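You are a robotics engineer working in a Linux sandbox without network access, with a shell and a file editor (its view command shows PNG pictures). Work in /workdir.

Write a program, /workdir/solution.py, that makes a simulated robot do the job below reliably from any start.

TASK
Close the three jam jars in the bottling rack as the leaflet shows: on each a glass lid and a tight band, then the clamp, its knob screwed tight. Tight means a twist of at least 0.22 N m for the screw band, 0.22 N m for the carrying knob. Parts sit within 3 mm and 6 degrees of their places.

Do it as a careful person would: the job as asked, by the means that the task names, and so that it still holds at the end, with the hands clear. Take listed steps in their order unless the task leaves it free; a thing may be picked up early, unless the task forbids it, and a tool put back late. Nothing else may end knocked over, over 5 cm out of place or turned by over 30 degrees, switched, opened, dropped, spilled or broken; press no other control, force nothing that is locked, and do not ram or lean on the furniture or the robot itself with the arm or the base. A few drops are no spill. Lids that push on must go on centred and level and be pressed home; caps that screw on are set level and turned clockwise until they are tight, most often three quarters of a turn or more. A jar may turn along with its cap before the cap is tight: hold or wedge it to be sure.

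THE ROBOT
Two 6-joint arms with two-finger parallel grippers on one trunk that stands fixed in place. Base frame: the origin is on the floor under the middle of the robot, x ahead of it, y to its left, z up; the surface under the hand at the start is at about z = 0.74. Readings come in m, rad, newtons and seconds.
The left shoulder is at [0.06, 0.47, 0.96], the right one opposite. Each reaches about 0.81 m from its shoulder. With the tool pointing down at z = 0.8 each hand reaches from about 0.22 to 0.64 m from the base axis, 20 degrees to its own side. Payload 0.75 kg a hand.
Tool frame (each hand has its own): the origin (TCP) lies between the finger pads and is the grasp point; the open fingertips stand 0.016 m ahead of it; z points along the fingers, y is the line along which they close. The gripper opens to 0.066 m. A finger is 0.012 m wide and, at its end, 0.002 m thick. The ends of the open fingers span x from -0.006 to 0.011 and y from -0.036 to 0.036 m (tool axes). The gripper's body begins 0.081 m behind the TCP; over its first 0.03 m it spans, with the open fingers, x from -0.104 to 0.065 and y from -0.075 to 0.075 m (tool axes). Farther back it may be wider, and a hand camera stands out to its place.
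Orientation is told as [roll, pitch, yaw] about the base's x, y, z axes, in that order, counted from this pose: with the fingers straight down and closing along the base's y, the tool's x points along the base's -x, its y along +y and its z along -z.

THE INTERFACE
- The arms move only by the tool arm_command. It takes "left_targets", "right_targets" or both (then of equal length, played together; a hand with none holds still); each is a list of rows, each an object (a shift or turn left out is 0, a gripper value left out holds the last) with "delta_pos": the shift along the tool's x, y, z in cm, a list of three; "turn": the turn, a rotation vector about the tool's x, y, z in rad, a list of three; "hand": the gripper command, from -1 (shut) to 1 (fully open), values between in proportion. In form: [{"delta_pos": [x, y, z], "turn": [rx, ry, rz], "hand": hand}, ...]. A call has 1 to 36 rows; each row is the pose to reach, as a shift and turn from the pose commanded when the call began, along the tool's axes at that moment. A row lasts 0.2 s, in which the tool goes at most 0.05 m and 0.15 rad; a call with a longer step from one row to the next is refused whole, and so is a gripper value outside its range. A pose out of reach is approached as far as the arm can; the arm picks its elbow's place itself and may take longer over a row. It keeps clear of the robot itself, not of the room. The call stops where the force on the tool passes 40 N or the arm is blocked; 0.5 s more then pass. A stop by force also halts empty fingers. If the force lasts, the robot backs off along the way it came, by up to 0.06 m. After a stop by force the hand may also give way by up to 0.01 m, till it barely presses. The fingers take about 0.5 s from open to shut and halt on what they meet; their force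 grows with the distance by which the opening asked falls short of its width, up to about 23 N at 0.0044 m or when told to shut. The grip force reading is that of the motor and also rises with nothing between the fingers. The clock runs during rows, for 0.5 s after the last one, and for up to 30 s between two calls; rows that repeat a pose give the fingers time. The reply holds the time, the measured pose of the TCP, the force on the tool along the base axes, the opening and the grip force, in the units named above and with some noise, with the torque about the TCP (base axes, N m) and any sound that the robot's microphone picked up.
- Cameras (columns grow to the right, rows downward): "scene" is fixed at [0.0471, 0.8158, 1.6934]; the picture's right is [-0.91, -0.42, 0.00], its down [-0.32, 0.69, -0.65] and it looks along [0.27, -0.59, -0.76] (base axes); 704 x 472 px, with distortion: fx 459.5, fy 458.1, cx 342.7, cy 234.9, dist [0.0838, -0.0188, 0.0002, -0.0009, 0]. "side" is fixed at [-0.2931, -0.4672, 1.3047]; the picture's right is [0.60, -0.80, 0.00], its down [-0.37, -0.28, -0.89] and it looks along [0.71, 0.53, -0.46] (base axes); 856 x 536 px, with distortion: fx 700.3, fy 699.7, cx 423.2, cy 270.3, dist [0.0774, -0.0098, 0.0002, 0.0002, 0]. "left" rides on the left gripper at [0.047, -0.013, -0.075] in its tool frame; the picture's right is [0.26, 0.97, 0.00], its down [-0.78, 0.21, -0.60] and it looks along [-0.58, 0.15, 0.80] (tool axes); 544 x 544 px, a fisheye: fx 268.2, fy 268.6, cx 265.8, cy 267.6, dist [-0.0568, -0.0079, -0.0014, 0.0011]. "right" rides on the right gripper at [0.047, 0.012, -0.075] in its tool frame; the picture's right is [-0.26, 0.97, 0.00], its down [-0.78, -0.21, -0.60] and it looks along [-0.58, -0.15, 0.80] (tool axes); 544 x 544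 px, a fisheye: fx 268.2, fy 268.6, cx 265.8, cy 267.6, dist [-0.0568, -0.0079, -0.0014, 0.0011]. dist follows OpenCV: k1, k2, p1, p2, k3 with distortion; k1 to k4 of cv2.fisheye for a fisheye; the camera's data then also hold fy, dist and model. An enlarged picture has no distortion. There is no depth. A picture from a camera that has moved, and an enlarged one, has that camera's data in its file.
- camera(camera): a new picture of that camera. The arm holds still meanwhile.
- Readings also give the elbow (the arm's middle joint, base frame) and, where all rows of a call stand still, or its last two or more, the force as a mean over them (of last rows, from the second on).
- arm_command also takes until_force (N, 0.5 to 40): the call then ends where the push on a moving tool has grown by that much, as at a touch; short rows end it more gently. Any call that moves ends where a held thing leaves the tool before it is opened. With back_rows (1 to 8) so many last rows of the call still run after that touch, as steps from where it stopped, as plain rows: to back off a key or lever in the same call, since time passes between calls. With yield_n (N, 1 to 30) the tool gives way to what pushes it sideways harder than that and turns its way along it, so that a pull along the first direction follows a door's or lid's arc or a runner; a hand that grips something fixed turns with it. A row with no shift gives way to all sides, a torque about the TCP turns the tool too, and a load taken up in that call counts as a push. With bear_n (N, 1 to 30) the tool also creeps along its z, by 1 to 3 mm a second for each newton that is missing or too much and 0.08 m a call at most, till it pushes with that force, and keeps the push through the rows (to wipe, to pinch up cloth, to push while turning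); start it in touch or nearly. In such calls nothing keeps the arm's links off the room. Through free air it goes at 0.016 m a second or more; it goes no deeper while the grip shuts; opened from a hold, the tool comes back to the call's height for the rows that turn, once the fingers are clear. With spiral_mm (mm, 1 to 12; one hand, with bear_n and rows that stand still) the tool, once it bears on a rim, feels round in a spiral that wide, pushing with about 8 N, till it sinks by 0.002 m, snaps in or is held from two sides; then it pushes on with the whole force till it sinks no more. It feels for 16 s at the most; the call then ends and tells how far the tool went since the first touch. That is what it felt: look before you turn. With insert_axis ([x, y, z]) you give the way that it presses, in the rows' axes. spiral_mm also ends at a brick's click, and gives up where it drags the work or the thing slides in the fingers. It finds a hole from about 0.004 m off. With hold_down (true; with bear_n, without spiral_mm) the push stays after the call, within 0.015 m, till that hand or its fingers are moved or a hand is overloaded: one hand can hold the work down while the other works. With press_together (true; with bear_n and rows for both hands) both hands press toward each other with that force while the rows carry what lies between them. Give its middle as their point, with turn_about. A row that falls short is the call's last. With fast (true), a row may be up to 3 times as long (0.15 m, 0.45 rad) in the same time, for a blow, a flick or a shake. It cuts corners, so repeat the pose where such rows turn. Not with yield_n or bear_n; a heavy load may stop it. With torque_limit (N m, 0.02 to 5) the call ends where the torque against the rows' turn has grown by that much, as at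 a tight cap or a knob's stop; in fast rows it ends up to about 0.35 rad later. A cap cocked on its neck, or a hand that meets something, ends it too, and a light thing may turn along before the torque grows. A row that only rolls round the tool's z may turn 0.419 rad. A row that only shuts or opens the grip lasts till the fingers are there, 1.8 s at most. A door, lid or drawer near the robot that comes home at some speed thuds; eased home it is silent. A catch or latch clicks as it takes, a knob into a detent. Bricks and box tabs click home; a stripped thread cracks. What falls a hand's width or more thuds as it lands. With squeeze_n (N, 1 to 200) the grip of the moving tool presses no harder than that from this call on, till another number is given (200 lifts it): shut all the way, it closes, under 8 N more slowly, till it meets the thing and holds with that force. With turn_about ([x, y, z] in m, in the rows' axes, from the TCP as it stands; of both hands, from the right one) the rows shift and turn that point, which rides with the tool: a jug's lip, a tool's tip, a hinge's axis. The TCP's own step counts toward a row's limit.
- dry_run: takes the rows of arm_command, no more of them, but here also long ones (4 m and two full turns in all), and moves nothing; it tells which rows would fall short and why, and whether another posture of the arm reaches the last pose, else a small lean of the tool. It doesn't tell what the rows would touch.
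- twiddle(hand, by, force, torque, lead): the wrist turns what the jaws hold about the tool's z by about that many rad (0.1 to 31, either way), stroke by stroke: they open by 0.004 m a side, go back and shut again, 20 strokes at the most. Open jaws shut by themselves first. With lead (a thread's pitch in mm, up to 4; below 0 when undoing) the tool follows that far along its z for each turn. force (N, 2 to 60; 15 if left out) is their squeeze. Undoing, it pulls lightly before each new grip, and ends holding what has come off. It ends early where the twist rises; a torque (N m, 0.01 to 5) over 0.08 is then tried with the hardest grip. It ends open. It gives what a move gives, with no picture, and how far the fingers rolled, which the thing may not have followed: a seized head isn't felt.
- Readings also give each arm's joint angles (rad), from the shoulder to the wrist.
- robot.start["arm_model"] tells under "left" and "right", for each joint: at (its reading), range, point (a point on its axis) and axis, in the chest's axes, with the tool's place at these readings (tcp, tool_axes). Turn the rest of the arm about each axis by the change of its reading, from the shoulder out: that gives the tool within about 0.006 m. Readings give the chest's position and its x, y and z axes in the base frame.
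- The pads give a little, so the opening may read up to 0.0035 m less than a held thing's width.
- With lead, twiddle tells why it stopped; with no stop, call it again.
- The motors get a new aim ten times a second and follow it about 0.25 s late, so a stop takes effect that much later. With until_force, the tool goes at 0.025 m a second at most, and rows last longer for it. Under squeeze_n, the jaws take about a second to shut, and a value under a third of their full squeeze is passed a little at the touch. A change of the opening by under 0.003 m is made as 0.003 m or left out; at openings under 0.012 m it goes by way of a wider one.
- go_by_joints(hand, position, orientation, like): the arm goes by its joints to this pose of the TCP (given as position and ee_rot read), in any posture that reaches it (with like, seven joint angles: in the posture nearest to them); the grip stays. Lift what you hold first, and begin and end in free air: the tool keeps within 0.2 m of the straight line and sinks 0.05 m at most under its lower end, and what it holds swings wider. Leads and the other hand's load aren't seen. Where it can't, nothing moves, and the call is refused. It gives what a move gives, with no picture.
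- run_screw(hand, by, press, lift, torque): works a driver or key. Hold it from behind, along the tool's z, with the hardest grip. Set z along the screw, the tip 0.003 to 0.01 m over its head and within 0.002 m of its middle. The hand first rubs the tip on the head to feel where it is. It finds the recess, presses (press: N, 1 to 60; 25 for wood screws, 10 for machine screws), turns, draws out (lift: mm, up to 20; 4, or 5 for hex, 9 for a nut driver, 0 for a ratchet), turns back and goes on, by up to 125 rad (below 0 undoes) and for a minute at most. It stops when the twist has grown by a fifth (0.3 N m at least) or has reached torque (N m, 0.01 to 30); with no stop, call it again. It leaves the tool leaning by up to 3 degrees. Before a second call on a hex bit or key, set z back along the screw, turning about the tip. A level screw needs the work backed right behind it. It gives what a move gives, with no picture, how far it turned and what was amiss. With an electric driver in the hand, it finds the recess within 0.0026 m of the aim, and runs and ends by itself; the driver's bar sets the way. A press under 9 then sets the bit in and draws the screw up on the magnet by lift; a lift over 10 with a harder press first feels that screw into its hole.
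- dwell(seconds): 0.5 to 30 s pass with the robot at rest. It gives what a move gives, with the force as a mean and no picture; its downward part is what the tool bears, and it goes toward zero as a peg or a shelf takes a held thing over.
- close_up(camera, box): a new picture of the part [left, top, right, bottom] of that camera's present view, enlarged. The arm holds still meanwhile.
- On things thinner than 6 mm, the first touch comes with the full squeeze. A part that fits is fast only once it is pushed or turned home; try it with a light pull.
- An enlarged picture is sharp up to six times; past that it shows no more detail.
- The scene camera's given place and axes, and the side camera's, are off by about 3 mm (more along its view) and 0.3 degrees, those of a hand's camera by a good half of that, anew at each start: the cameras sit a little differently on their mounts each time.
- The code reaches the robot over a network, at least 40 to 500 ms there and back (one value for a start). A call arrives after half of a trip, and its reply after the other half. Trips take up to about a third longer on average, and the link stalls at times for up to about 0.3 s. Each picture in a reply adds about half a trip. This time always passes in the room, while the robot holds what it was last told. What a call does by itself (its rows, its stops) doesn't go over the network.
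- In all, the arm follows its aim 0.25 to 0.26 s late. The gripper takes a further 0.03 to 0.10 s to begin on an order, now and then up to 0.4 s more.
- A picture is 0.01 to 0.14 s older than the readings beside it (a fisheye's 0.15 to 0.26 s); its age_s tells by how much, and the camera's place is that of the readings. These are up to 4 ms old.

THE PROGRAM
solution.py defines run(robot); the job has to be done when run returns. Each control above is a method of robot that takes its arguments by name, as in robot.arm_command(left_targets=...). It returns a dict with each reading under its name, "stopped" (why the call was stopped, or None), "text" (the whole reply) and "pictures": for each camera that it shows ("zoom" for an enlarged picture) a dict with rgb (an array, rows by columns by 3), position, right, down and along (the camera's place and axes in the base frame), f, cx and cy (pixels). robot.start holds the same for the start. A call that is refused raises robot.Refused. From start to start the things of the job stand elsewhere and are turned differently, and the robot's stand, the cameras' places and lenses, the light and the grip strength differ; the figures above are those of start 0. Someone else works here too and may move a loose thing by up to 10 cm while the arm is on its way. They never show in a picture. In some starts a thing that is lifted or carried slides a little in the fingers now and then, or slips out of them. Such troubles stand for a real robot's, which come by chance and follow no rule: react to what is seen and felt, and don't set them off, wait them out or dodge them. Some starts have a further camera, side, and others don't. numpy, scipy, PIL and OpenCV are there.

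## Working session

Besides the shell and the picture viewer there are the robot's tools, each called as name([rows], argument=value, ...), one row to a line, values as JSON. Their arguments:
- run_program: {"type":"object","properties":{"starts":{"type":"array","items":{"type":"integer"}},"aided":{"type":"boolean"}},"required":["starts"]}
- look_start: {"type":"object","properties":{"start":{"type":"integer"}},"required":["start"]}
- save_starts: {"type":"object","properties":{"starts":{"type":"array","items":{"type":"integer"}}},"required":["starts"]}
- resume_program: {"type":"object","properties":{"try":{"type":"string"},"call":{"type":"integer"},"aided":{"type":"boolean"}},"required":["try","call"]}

Start 0 reads:
clock: 0.0
left_position: [0.337, 0.7069, 1.0574]
left_ee_rot: [-0.023, 0.026, 0.0]
left_contact_force: [-0.1, -0.3, 0.3]
left_moment: [0.0, 0.02, -0.01]
left_gripper_width: 0.066
left_grasp_force: 0.1
left_joint angles: [-0.709, 0.04, 0.0, 1.532, 0.0, 1.606, -0.707]
left_elbow: [0.115, 0.5169, 1.2569]
right_position: [0.3166, -0.1589, 1.0805]
right_ee_rot: [-0.01, 0.007, 0.002]
right_contact_force: [-0.6, 0.7, 0.8]
right_moment: [-0.02, 0.0, -0.01]
right_gripper_width: 0.066
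right_grasp_force: 0.0
right_joint angles: [0.881, 0.164, 0.0, 1.293, 0.0, 1.696, 0.88]
right_elbow: [0.129, -0.387, 1.246]
chest position: [0.0, -0.0001, 0.96]
chest axes: [[1.0, -0.0002, 0.0], [0.0002, 1.0, 0.0], [0.0, 0.0, 1.0]]
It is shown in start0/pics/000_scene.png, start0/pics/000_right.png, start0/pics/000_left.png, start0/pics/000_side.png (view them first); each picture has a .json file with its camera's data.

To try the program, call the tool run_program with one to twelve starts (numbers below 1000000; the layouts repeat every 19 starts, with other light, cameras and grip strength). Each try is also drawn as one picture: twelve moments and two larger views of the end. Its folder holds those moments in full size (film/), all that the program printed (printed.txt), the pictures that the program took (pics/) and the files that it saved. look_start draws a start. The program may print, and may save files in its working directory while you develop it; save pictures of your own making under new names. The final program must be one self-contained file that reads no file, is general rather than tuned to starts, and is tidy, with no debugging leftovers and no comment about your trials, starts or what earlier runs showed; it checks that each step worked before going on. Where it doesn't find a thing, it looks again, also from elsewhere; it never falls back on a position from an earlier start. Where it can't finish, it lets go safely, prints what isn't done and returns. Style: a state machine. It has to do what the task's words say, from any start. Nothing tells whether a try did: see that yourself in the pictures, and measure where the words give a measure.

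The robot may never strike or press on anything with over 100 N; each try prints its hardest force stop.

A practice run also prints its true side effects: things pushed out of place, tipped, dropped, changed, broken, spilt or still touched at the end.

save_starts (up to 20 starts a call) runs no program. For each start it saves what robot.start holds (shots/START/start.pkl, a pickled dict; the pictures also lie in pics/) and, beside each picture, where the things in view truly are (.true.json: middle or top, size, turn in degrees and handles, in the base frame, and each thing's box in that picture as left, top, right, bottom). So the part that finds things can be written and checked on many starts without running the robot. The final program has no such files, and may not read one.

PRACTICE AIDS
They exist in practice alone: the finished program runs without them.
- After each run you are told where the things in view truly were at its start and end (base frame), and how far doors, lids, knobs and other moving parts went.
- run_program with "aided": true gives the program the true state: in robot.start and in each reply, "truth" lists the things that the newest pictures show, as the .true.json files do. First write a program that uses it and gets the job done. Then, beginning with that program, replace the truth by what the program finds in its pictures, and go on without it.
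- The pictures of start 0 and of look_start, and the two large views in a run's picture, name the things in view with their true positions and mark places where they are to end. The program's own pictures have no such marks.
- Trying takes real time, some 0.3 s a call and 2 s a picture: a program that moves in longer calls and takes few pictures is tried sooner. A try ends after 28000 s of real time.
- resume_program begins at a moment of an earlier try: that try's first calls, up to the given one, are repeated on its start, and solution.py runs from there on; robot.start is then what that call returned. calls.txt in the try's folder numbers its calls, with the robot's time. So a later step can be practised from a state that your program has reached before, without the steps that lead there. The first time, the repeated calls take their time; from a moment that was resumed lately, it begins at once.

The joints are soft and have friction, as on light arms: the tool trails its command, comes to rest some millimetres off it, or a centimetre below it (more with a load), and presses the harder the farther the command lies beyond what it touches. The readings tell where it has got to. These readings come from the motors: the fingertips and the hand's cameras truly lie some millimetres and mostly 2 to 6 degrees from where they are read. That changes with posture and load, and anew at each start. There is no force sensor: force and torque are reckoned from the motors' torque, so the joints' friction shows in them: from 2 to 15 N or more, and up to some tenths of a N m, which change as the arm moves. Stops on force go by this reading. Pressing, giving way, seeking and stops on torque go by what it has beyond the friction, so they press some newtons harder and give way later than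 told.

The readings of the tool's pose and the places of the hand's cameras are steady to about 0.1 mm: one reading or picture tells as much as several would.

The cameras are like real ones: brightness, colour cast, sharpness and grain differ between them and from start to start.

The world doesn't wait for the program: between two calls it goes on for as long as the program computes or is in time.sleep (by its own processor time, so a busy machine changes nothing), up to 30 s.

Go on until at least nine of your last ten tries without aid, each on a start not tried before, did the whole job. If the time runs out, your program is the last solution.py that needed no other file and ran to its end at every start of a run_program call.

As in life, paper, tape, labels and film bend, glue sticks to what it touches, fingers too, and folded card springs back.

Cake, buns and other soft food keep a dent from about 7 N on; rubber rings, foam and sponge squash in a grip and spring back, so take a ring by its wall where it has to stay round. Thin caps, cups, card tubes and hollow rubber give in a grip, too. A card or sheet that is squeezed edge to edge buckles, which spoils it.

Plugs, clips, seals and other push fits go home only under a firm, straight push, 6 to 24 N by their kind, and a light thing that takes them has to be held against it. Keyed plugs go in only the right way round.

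```bash
cd /workdir; ls -laR . | head -50; cat start0/pics/*.json; nproc; free -g; python3 -V; python3 -c "import cv2, numpy, scipy; print(cv2.__version__, numpy.__version__, scipy.__version__)"
```

```text
.:
total 16
drwxr-xr-x  4 agent agent 4096 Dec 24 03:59 .
drwxr-xr-x 22 root  root  4096 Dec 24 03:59 ..
drwxr-xr-x  2 agent agent 4096 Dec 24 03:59 pics
drwxr-xr-x  3 agent agent 4096 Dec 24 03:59 start0

./pics:
total 8
drwxr-xr-x 2 agent agent 4096 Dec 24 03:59 .
drwxr-xr-x 4 agent agent 4096 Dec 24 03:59 ..

./start0:
total 12
drwxr-xr-x 3 agent agent 4096 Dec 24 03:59 .
drwxr-xr-x 4 agent agent 4096 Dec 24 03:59 ..
drwxr-xr-x 2 agent agent 4096 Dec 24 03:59 pics

./start0/pics:
total 1892
drwxr-xr-x 2 agent agent   4096 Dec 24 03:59 .
drwxr-xr-x 3 agent agent   4096 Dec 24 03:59 ..
-rw-r--r-- 1 agent agent    276 Jan  1  1970 000_left.json
-rw-r--r-- 1 agent agent 380676 Jan  1  1970 000_left.png
-rw-r--r-- 1 agent agent    276 Jan  1  1970 000_right.json
-rw-r--r-- 1 agent agent 387778 Jan  1  1970 000_right.png
-rw-r--r-- 1 agent agent    278 Jan  1  1970 000_scene.json
-rw-r--r-- 1 agent agent 498513 Jan  1  1970 000_scene.png
-rw-r--r-- 1 agent agent    278 Jan  1  1970 000_side.json
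-rw-r--r-- 1 agent agent 640655 Jan  1  1970 000_side.png
{"position": [0.2921, 0.6961, 1.1356], "right": [-0.2568, 0.9663, -0.0152], "down": [0.7912, 0.2193, 0.571], "along": [0.5551, 0.1345, -0.8208], "f": 268.2, "cx": 265.8, "cy": 267.6, "fy": 268.6, "dist": [-0.0568, -0.0079, -0.0014, 0.0011], "model": "fisheye", "age_s": 0.239}{"position": [0.27, -0.1465, 1.1564], "right": [0.255, 0.9668, -0.0115], "down": [0.7801, -0.1987, 0.5933], "along": [0.5713, -0.1603, -0.8049], "f": 268.2, "cx": 265.8, "cy": 267.6, "fy": 268.6, "dist": [-0.0568, -0.0079, -0.0014, 0.0011], "model": "fisheye", "age_s": 0.189}{"position": [0.0471, 0.8158, 1.6934], "right": [-0.9074, -0.4203, 0.0], "down": [-0.3191, 0.6889, -0.6508], "along": [0.2735, -0.5905, -0.7593], "f": 459.5, "cx": 342.7, "cy": 234.9, "fy": 458.1, "dist": [0.0838, -0.0188, 0.0002, -0.0009, 0], "model": "radial", "age_s": 0.123}{"position": [-0.2931, -0.4672, 1.3047], "right": [0.6016, -0.7988, 0.0], "down": [-0.3666, -0.2761, -0.8885], "along": [0.7097, 0.5345, -0.4589], "f": 700.3, "cx": 423.2, "cy": 270.3, "fy": 699.7, "dist": [0.0774, -0.0098, 0.0002, 0.0002, 0], "model": "radial", "age_s": 0.129}2
               total        used        free      shared  buff/cache   available
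Mem:               3           0           3           0           0           3
Swap:              0           0           0
Python 3.13.15
4.12.0 2.3.5 1.16.1
```

View /workdir/start0/pics/000_scene.png

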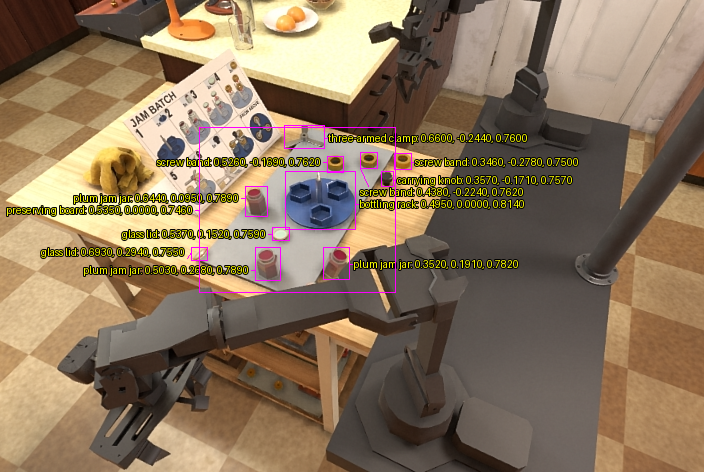

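View /workdir/start0/pics/000_right.png

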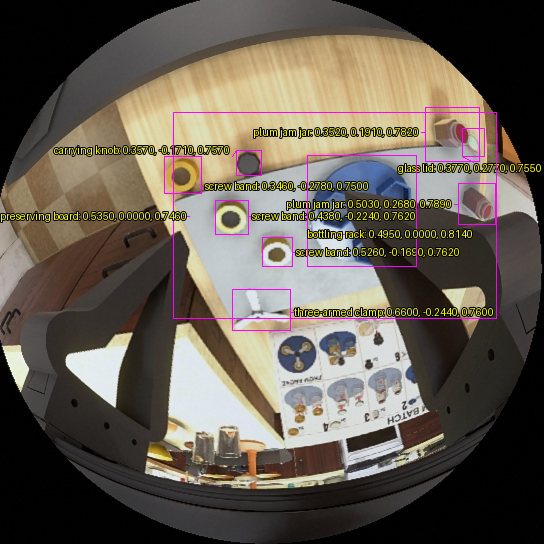

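View /workdir/start0/pics/000_left.png

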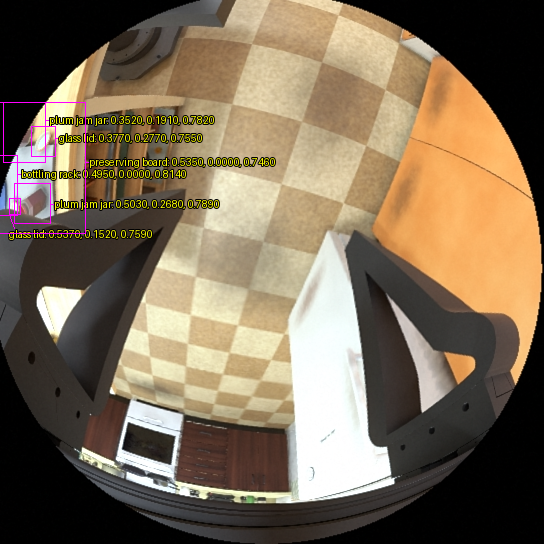

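View /workdir/start0/pics/000_side.png

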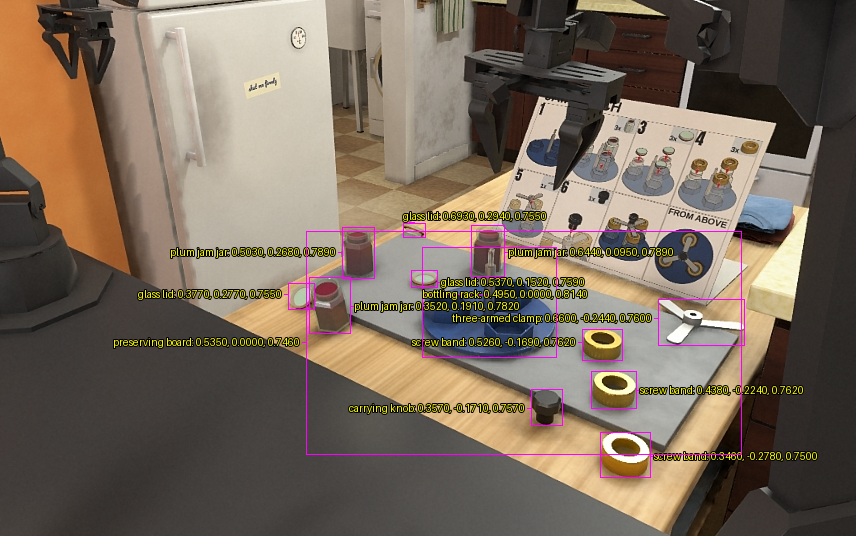

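save_starts(starts=[0,1,2,3,4,5,6,7,8,9,10,11,12,13,14,15,16,17,18])

```text
shots/0: start.pkl, pics/000_scene.true.json, pics/000_right.true.json, pics/000_left.true.json, pics/000_side.true.json
shots/1: start.pkl, pics/000_scene.true.json, pics/000_right.true.json, pics/000_left.true.json, pics/000_side.true.json
shots/2: start.pkl, pics/000_scene.true.json, pics/000_right.true.json, pics/000_left.true.json, pics/000_side.true.json
shots/3: start.pkl, pics/000_scene.true.json, pics/000_right.true.json, pics/000_left.true.json, pics/000_side.true.json
shots/4: start.pkl, pics/000_scene.true.json, pics/000_right.true.json, pics/000_left.true.json, pics/000_side.true.json
shots/5: start.pkl, pics/000_scene.true.json, pics/000_right.true.json, pics/000_left.true.json, pics/000_side.true.json
shots/6: start.pkl, pics/000_scene.true.json, pics/000_right.true.json, pics/000_left.true.json, pics/000_side.true.json
shots/7: start.pkl, pics/000_scene.true.json, pics/000_right.true.json, pics/000_left.true.json, pics/000_side.true.json
shots/8: start.pkl, pics/000_scene.true.json, pics/000_right.true.json, pics/000_left.true.json, pics/000_side.true.json
shots/9: start.pkl, pics/000_scene.true.json, pics/000_right.true.json, pics/000_left.true.json, pics/000_side.true.json
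shots/10: start.pkl, pics/000_scene.true.json, pics/000_right.true.json, pics/000_left.true.json, pics/000_side.true.json
shots/11: start.pkl, pics/000_scene.true.json, pics/000_right.true.json, pics/000_left.true.json, pics/000_side.true.json
shots/12: start.pkl, pics/000_scene.true.json, pics/000_right.true.json, pics/000_left.true.json, pics/000_side.true.json
shots/13: start.pkl, pics/000_scene.true.json, pics/000_right.true.json, pics/000_left.true.json, pics/000_side.true.json
shots/14: start.pkl, pics/000_scene.true.json, pics/000_right.true.json, pics/000_left.true.json, pics/000_side.true.json
shots/15: start.pkl, pics/000_scene.true.json, pics/000_right.true.json, pics/000_left.true.json, pics/000_side.true.json
shots/16: start.pkl, pics/000_scene.true.json, pics/000_right.true.json, pics/000_left.true.json, pics/000_side.true.json
shots/17: start.pkl, pics/000_scene.true.json, pics/000_right.true.json, pics/000_left.true.json, pics/000_side.true.json
shots/18: start.pkl, pics/000_scene.true.json, pics/000_right.true.json, pics/000_left.true.json, pics/000_side.true.json
```

```bash
cd /workdir; ls -R shots/0; cat shots/0/pics/000_side.true.json; python3 -c "
import pickle, numpy as np
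d=pickle.load(open('shots/0/start.pkl','rb'))
for k,v in d.items():
    if k=='pictures':
        for c,p in v.items():
            print(c,{a:(b.shape if hasattr(b,'shape') and b.size>10 else b) for a,b in p.items()})
    else: print(k,':',v)
"
```

```text
shots/0:
pics
start.pkl

shots/0/pics:
000_left.json
000_left.png
000_left.true.json
000_right.json
000_right.png
000_right.true.json
000_scene.json
000_scene.png
000_scene.true.json
000_side.json
000_side.png
000_side.true.json
{"time_s": 0.0, "things": [{"name": "plum jam jar", "centre": [0.352, 0.191, 0.782], "size": [0.05, 0.058, 0.074], "yaw": 23.0, "tilt": 16, "foot_top_z": [0.739, 0.824], "box": [309, 277, 350, 333]}, {"name": "glass lid", "centre": [0.693, 0.294, 0.755], "size": [0.043, 0.043, 0.014], "yaw": 69.0, "tilt": 38, "foot_top_z": [0.732, 0.777], "box": [403, 223, 425, 237]}, {"name": "plum jam jar", "centre": [0.644, 0.095, 0.789], "size": [0.05, 0.058, 0.074], "yaw": 172.0, "tilt": 0, "foot_top_z": [0.752, 0.826], "box": [471, 225, 504, 276]}, {"name": "glass lid", "centre": [0.537, 0.152, 0.759], "size": [0.043, 0.043, 0.014], "yaw": 76.0, "tilt": 0, "foot_top_z": [0.752, 0.766], "box": [411, 270, 437, 287]}, {"name": "plum jam jar", "centre": [0.503, 0.268, 0.789], "size": [0.05, 0.058, 0.074], "yaw": 141.0, "tilt": 0, "foot_top_z": [0.752, 0.826], "box": [342, 227, 374, 278]}, {"name": "glass lid", "centre": [0.377, 0.277, 0.755], "size": [0.043, 0.043, 0.014], "yaw": -9.0, "tilt": 39, "foot_top_z": [0.734, 0.775], "box": [288, 283, 314, 309]}, {"name": "three-armed clamp", "centre": [0.66, -0.244, 0.76], "size": [0.129, 0.114, 0.016], "yaw": 87.0, "tilt": 0, "foot_top_z": [0.752, 0.768], "box": [658, 299, 744, 345]}, {"name": "screw band", "centre": [0.438, -0.224, 0.762], "size": [0.052, 0.052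, 0.02], "yaw": 98.0, "tilt": 0, "foot_top_z": [0.752, 0.772], "box": [591, 371, 636, 408]}, {"name": "screw band", "centre": [0.346, -0.278, 0.75], "size": [0.052, 0.052, 0.02], "yaw": 73.0, "tilt": 0, "foot_top_z": [0.74, 0.76], "box": [600, 432, 650, 477]}, {"name": "screw band", "centre": [0.526, -0.169, 0.762], "size": [0.052, 0.052, 0.02], "yaw": 136.0, "tilt": 0, "foot_top_z": [0.752, 0.772], "box": [582, 329, 622, 360]}, {"name": "carrying knob", "centre": [0.357, -0.171, 0.757], "size": [0.036, 0.036, 0.034], "yaw": -166.0, "tilt": 0, "foot_top_z": [0.74, 0.774], "box": [531, 389, 562, 425]}, {"name": "bottling rack", "centre": [0.495, 0.0, 0.814], "size": [0.2, 0.2, 0.124], "yaw": -90.0, "tilt": 0, "foot_top_z": [0.752, 0.876], "box": [422, 247, 556, 357]}, {"name": "preserving board", "centre": [0.535, 0.0, 0.746], "size": [0.62, 0.3, 0.012], "yaw": -90.0, "tilt": 0, "foot_top_z": [0.74, 0.752], "box": [306, 231, 741, 454]}]}stopped : None
text : clock: 0.0
left_position: [0.337, 0.7069, 1.0574]
left_ee_rot: [-0.023, 0.026, 0.0]
left_contact_force: [-0.1, -0.3, 0.3]
left_moment: [0.0, 0.02, -0.01]
left_gripper_width: 0.066
left_grasp_force: 0.1
left_joint angles: [-0.709, 0.04, 0.0, 1.532, 0.0, 1.606, -0.707]
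left_elbow: [0.115, 0.5169, 1.2569]
right_position: [0.3166, -0.1589, 1.0805]
right_ee_rot: [-0.01, 0.007, 0.002]
right_contact_force: [-0.6, 0.7, 0.8]
right_moment: [-0.02, 0.0, -0.01]
right_gripper_width: 0.066
right_grasp_force: 0.0
right_joint angles: [0.881, 0.164, 0.0, 1.293, 0.0, 1.696, 0.88]
right_elbow: [0.129, -0.387, 1.246]
chest position: [0.0, -0.0001, 0.96]
chest axes: [[1.0, -0.0002, 0.0], [0.0002, 1.0, 0.0], [0.0, 0.0, 1.0]]
clock : 0.0
left_position : [0.337, 0.7069, 1.0574]
left_ee_rot : [-0.023, 0.026, 0.0]
left_contact_force : [-0.1, -0.3, 0.3]
left_moment : [0.0, 0.02, -0.01]
left_gripper_width : 0.066
left_grasp_force : 0.1
left_joint angles : [-0.709, 0.04, 0.0, 1.532, 0.0, 1.606, -0.707]
left_elbow : [0.115, 0.5169, 1.2569]
right_position : [0.3166, -0.1589, 1.0805]
right_ee_rot : [-0.01, 0.007, 0.002]
right_contact_force : [-0.6, 0.7, 0.8]
right_moment : [-0.02, 0.0, -0.01]
right_gripper_width : 0.066
right_grasp_force : 0.0
right_joint angles : [0.881, 0.164, 0.0, 1.293, 0.0, 1.696, 0.88]
right_elbow : [0.129, -0.387, 1.246]
chest position : [0.0, -0.0001, 0.96]
chest axes : [[1.0, -0.0002, 0.0], [0.0002, 1.0, 0.0], [0.0, 0.0, 1.0]]
scene {'position': array([0.0471, 0.8158, 1.6934]), 'right': array([-0.9074, -0.4203,  0.    ]), 'down': array([-0.3191,  0.6889, -0.6508]), 'along': array([ 0.2735, -0.5905, -0.7593]), 'f': 459.5, 'cx': 342.7, 'cy': 234.9, 'fy': 458.1, 'dist': array([ 0.0838, -0.0188,  0.0002, -0.0009,  0.    ]), 'model': 'radial', 'age_s': 0.123, 'rgb': (472, 704, 3)}
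right {'position': array([ 0.27  , -0.1465,  1.1564]), 'right': array([ 0.255 ,  0.9668, -0.0115]), 'down': array([ 0.7801, -0.1987,  0.5933]), 'along': array([ 0.5713, -0.1603, -0.8049]), 'f': 268.2, 'cx': 265.8, 'cy': 267.6, 'fy': 268.6, 'dist': array([-0.0568, -0.0079, -0.0014,  0.0011]), 'model': 'fisheye', 'age_s': 0.189, 'rgb': (544, 544, 3)}
left {'position': array([0.2921, 0.6961, 1.1356]), 'right': array([-0.2568,  0.9663, -0.0152]), 'down': array([0.7912, 0.2193, 0.571 ]), 'along': array([ 0.5551,  0.1345, -0.8208]), 'f': 268.2, 'cx': 265.8, 'cy': 267.6, 'fy': 268.6, 'dist': array([-0.0568, -0.0079, -0.0014,  0.0011]), 'model': 'fisheye', 'age_s': 0.239, 'rgb': (544, 544, 3)}
side {'position': array([-0.2931, -0.4672,  1.3047]), 'right': array([ 0.6016, -0.7988,  0.    ]), 'down': array([-0.3666, -0.2761, -0.8885]), 'along': array([ 0.7097,  0.5345, -0.4589]), 'f': 700.3, 'cx': 423.2, 'cy': 270.3, 'fy': 699.7, 'dist': array([ 0.0774, -0.0098,  0.0002,  0.0002,  0.    ]), 'model': 'radial', 'age_s': 0.129, 'rgb': (536, 856, 3)}
arm_model : {'left': {'at': [-0.70791, 0.04049, 0.0, 1.5317, -0.00035, 1.605, -0.70738], 'range': [[-3.05433, 3.05433], [-1.81514, 1.22173], [0.0, 0.0], [0.03491, 3.10669], [-3.05433, 3.05433], [-1.8326, 2.19911], [-3.05433, 3.05433]], 'point': [[0.06, 0.47, -0.0481], [0.06, 0.47, 0.0], [0.06, 0.47, 0.0], [0.1144, 0.5166, 0.2973], [0.2664, 0.6466, 0.2971], [0.3423, 0.7116, 0.297], [0.3395, 0.7092, 0.1923]], 'axis': [[0.0, 0.0, -1.0], [-0.6502, 0.7598, 0.0], [0.0, 0.0, 0.0], [-0.6502, 0.7598, 0.0], [-0.7598, -0.6502, 0.0013], [-0.6502, 0.7598, 0.0003], [0.0271, 0.0228, 0.9994]], 'slides': [False, False, False, False, False, False, False], 'tcp': [0.337, 0.7071, 0.0974], 'tool_axes': [[-0.9997, -0.0009, 0.0263], [-0.0015, 0.9997, -0.0228],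 [-0.0263, -0.0228, -0.9994]]}, 'right': {'at': [0.88157, 0.16441, 0.0, 1.29311, -0.00052, 1.69681, 0.87912], 'range': [[-3.05433, 3.05433], [-1.81514, 1.22173], [0.0, 0.0], [0.03491, 3.10669], [-3.05433, 3.05433], [-1.8326, 2.19911], [-3.05433, 3.05433]], 'point': [[0.06, -0.47, -0.0481], [0.06, -0.47, 0.0], [0.06, -0.47, 0.0], [0.1286, -0.3868, 0.2862], [0.255, -0.2334, 0.3088], [0.3182, -0.1568, 0.3201], [0.3174, -0.1578, 0.2154]], 'axis': [[0.0, 0.0, 1.0], [-0.7717, 0.636, 0.0], [0.0, 0.0, 0.0], [-0.7717, 0.636, 0.0], [0.6319, 0.7667, 0.113], [-0.7717, 0.636, -0.0005], [-0.0077, -0.0102, -0.9999]], 'slides': [False, False, False, False, False, False, False], 'tcp': [0.3167, -0.1588, 0.1204], 'tool_axes': [[-1.0, -0.0014, 0.0069], [-0.0015, 0.9999, -0.0101], [-0.0069, -0.0102, -0.9999]]}}
```

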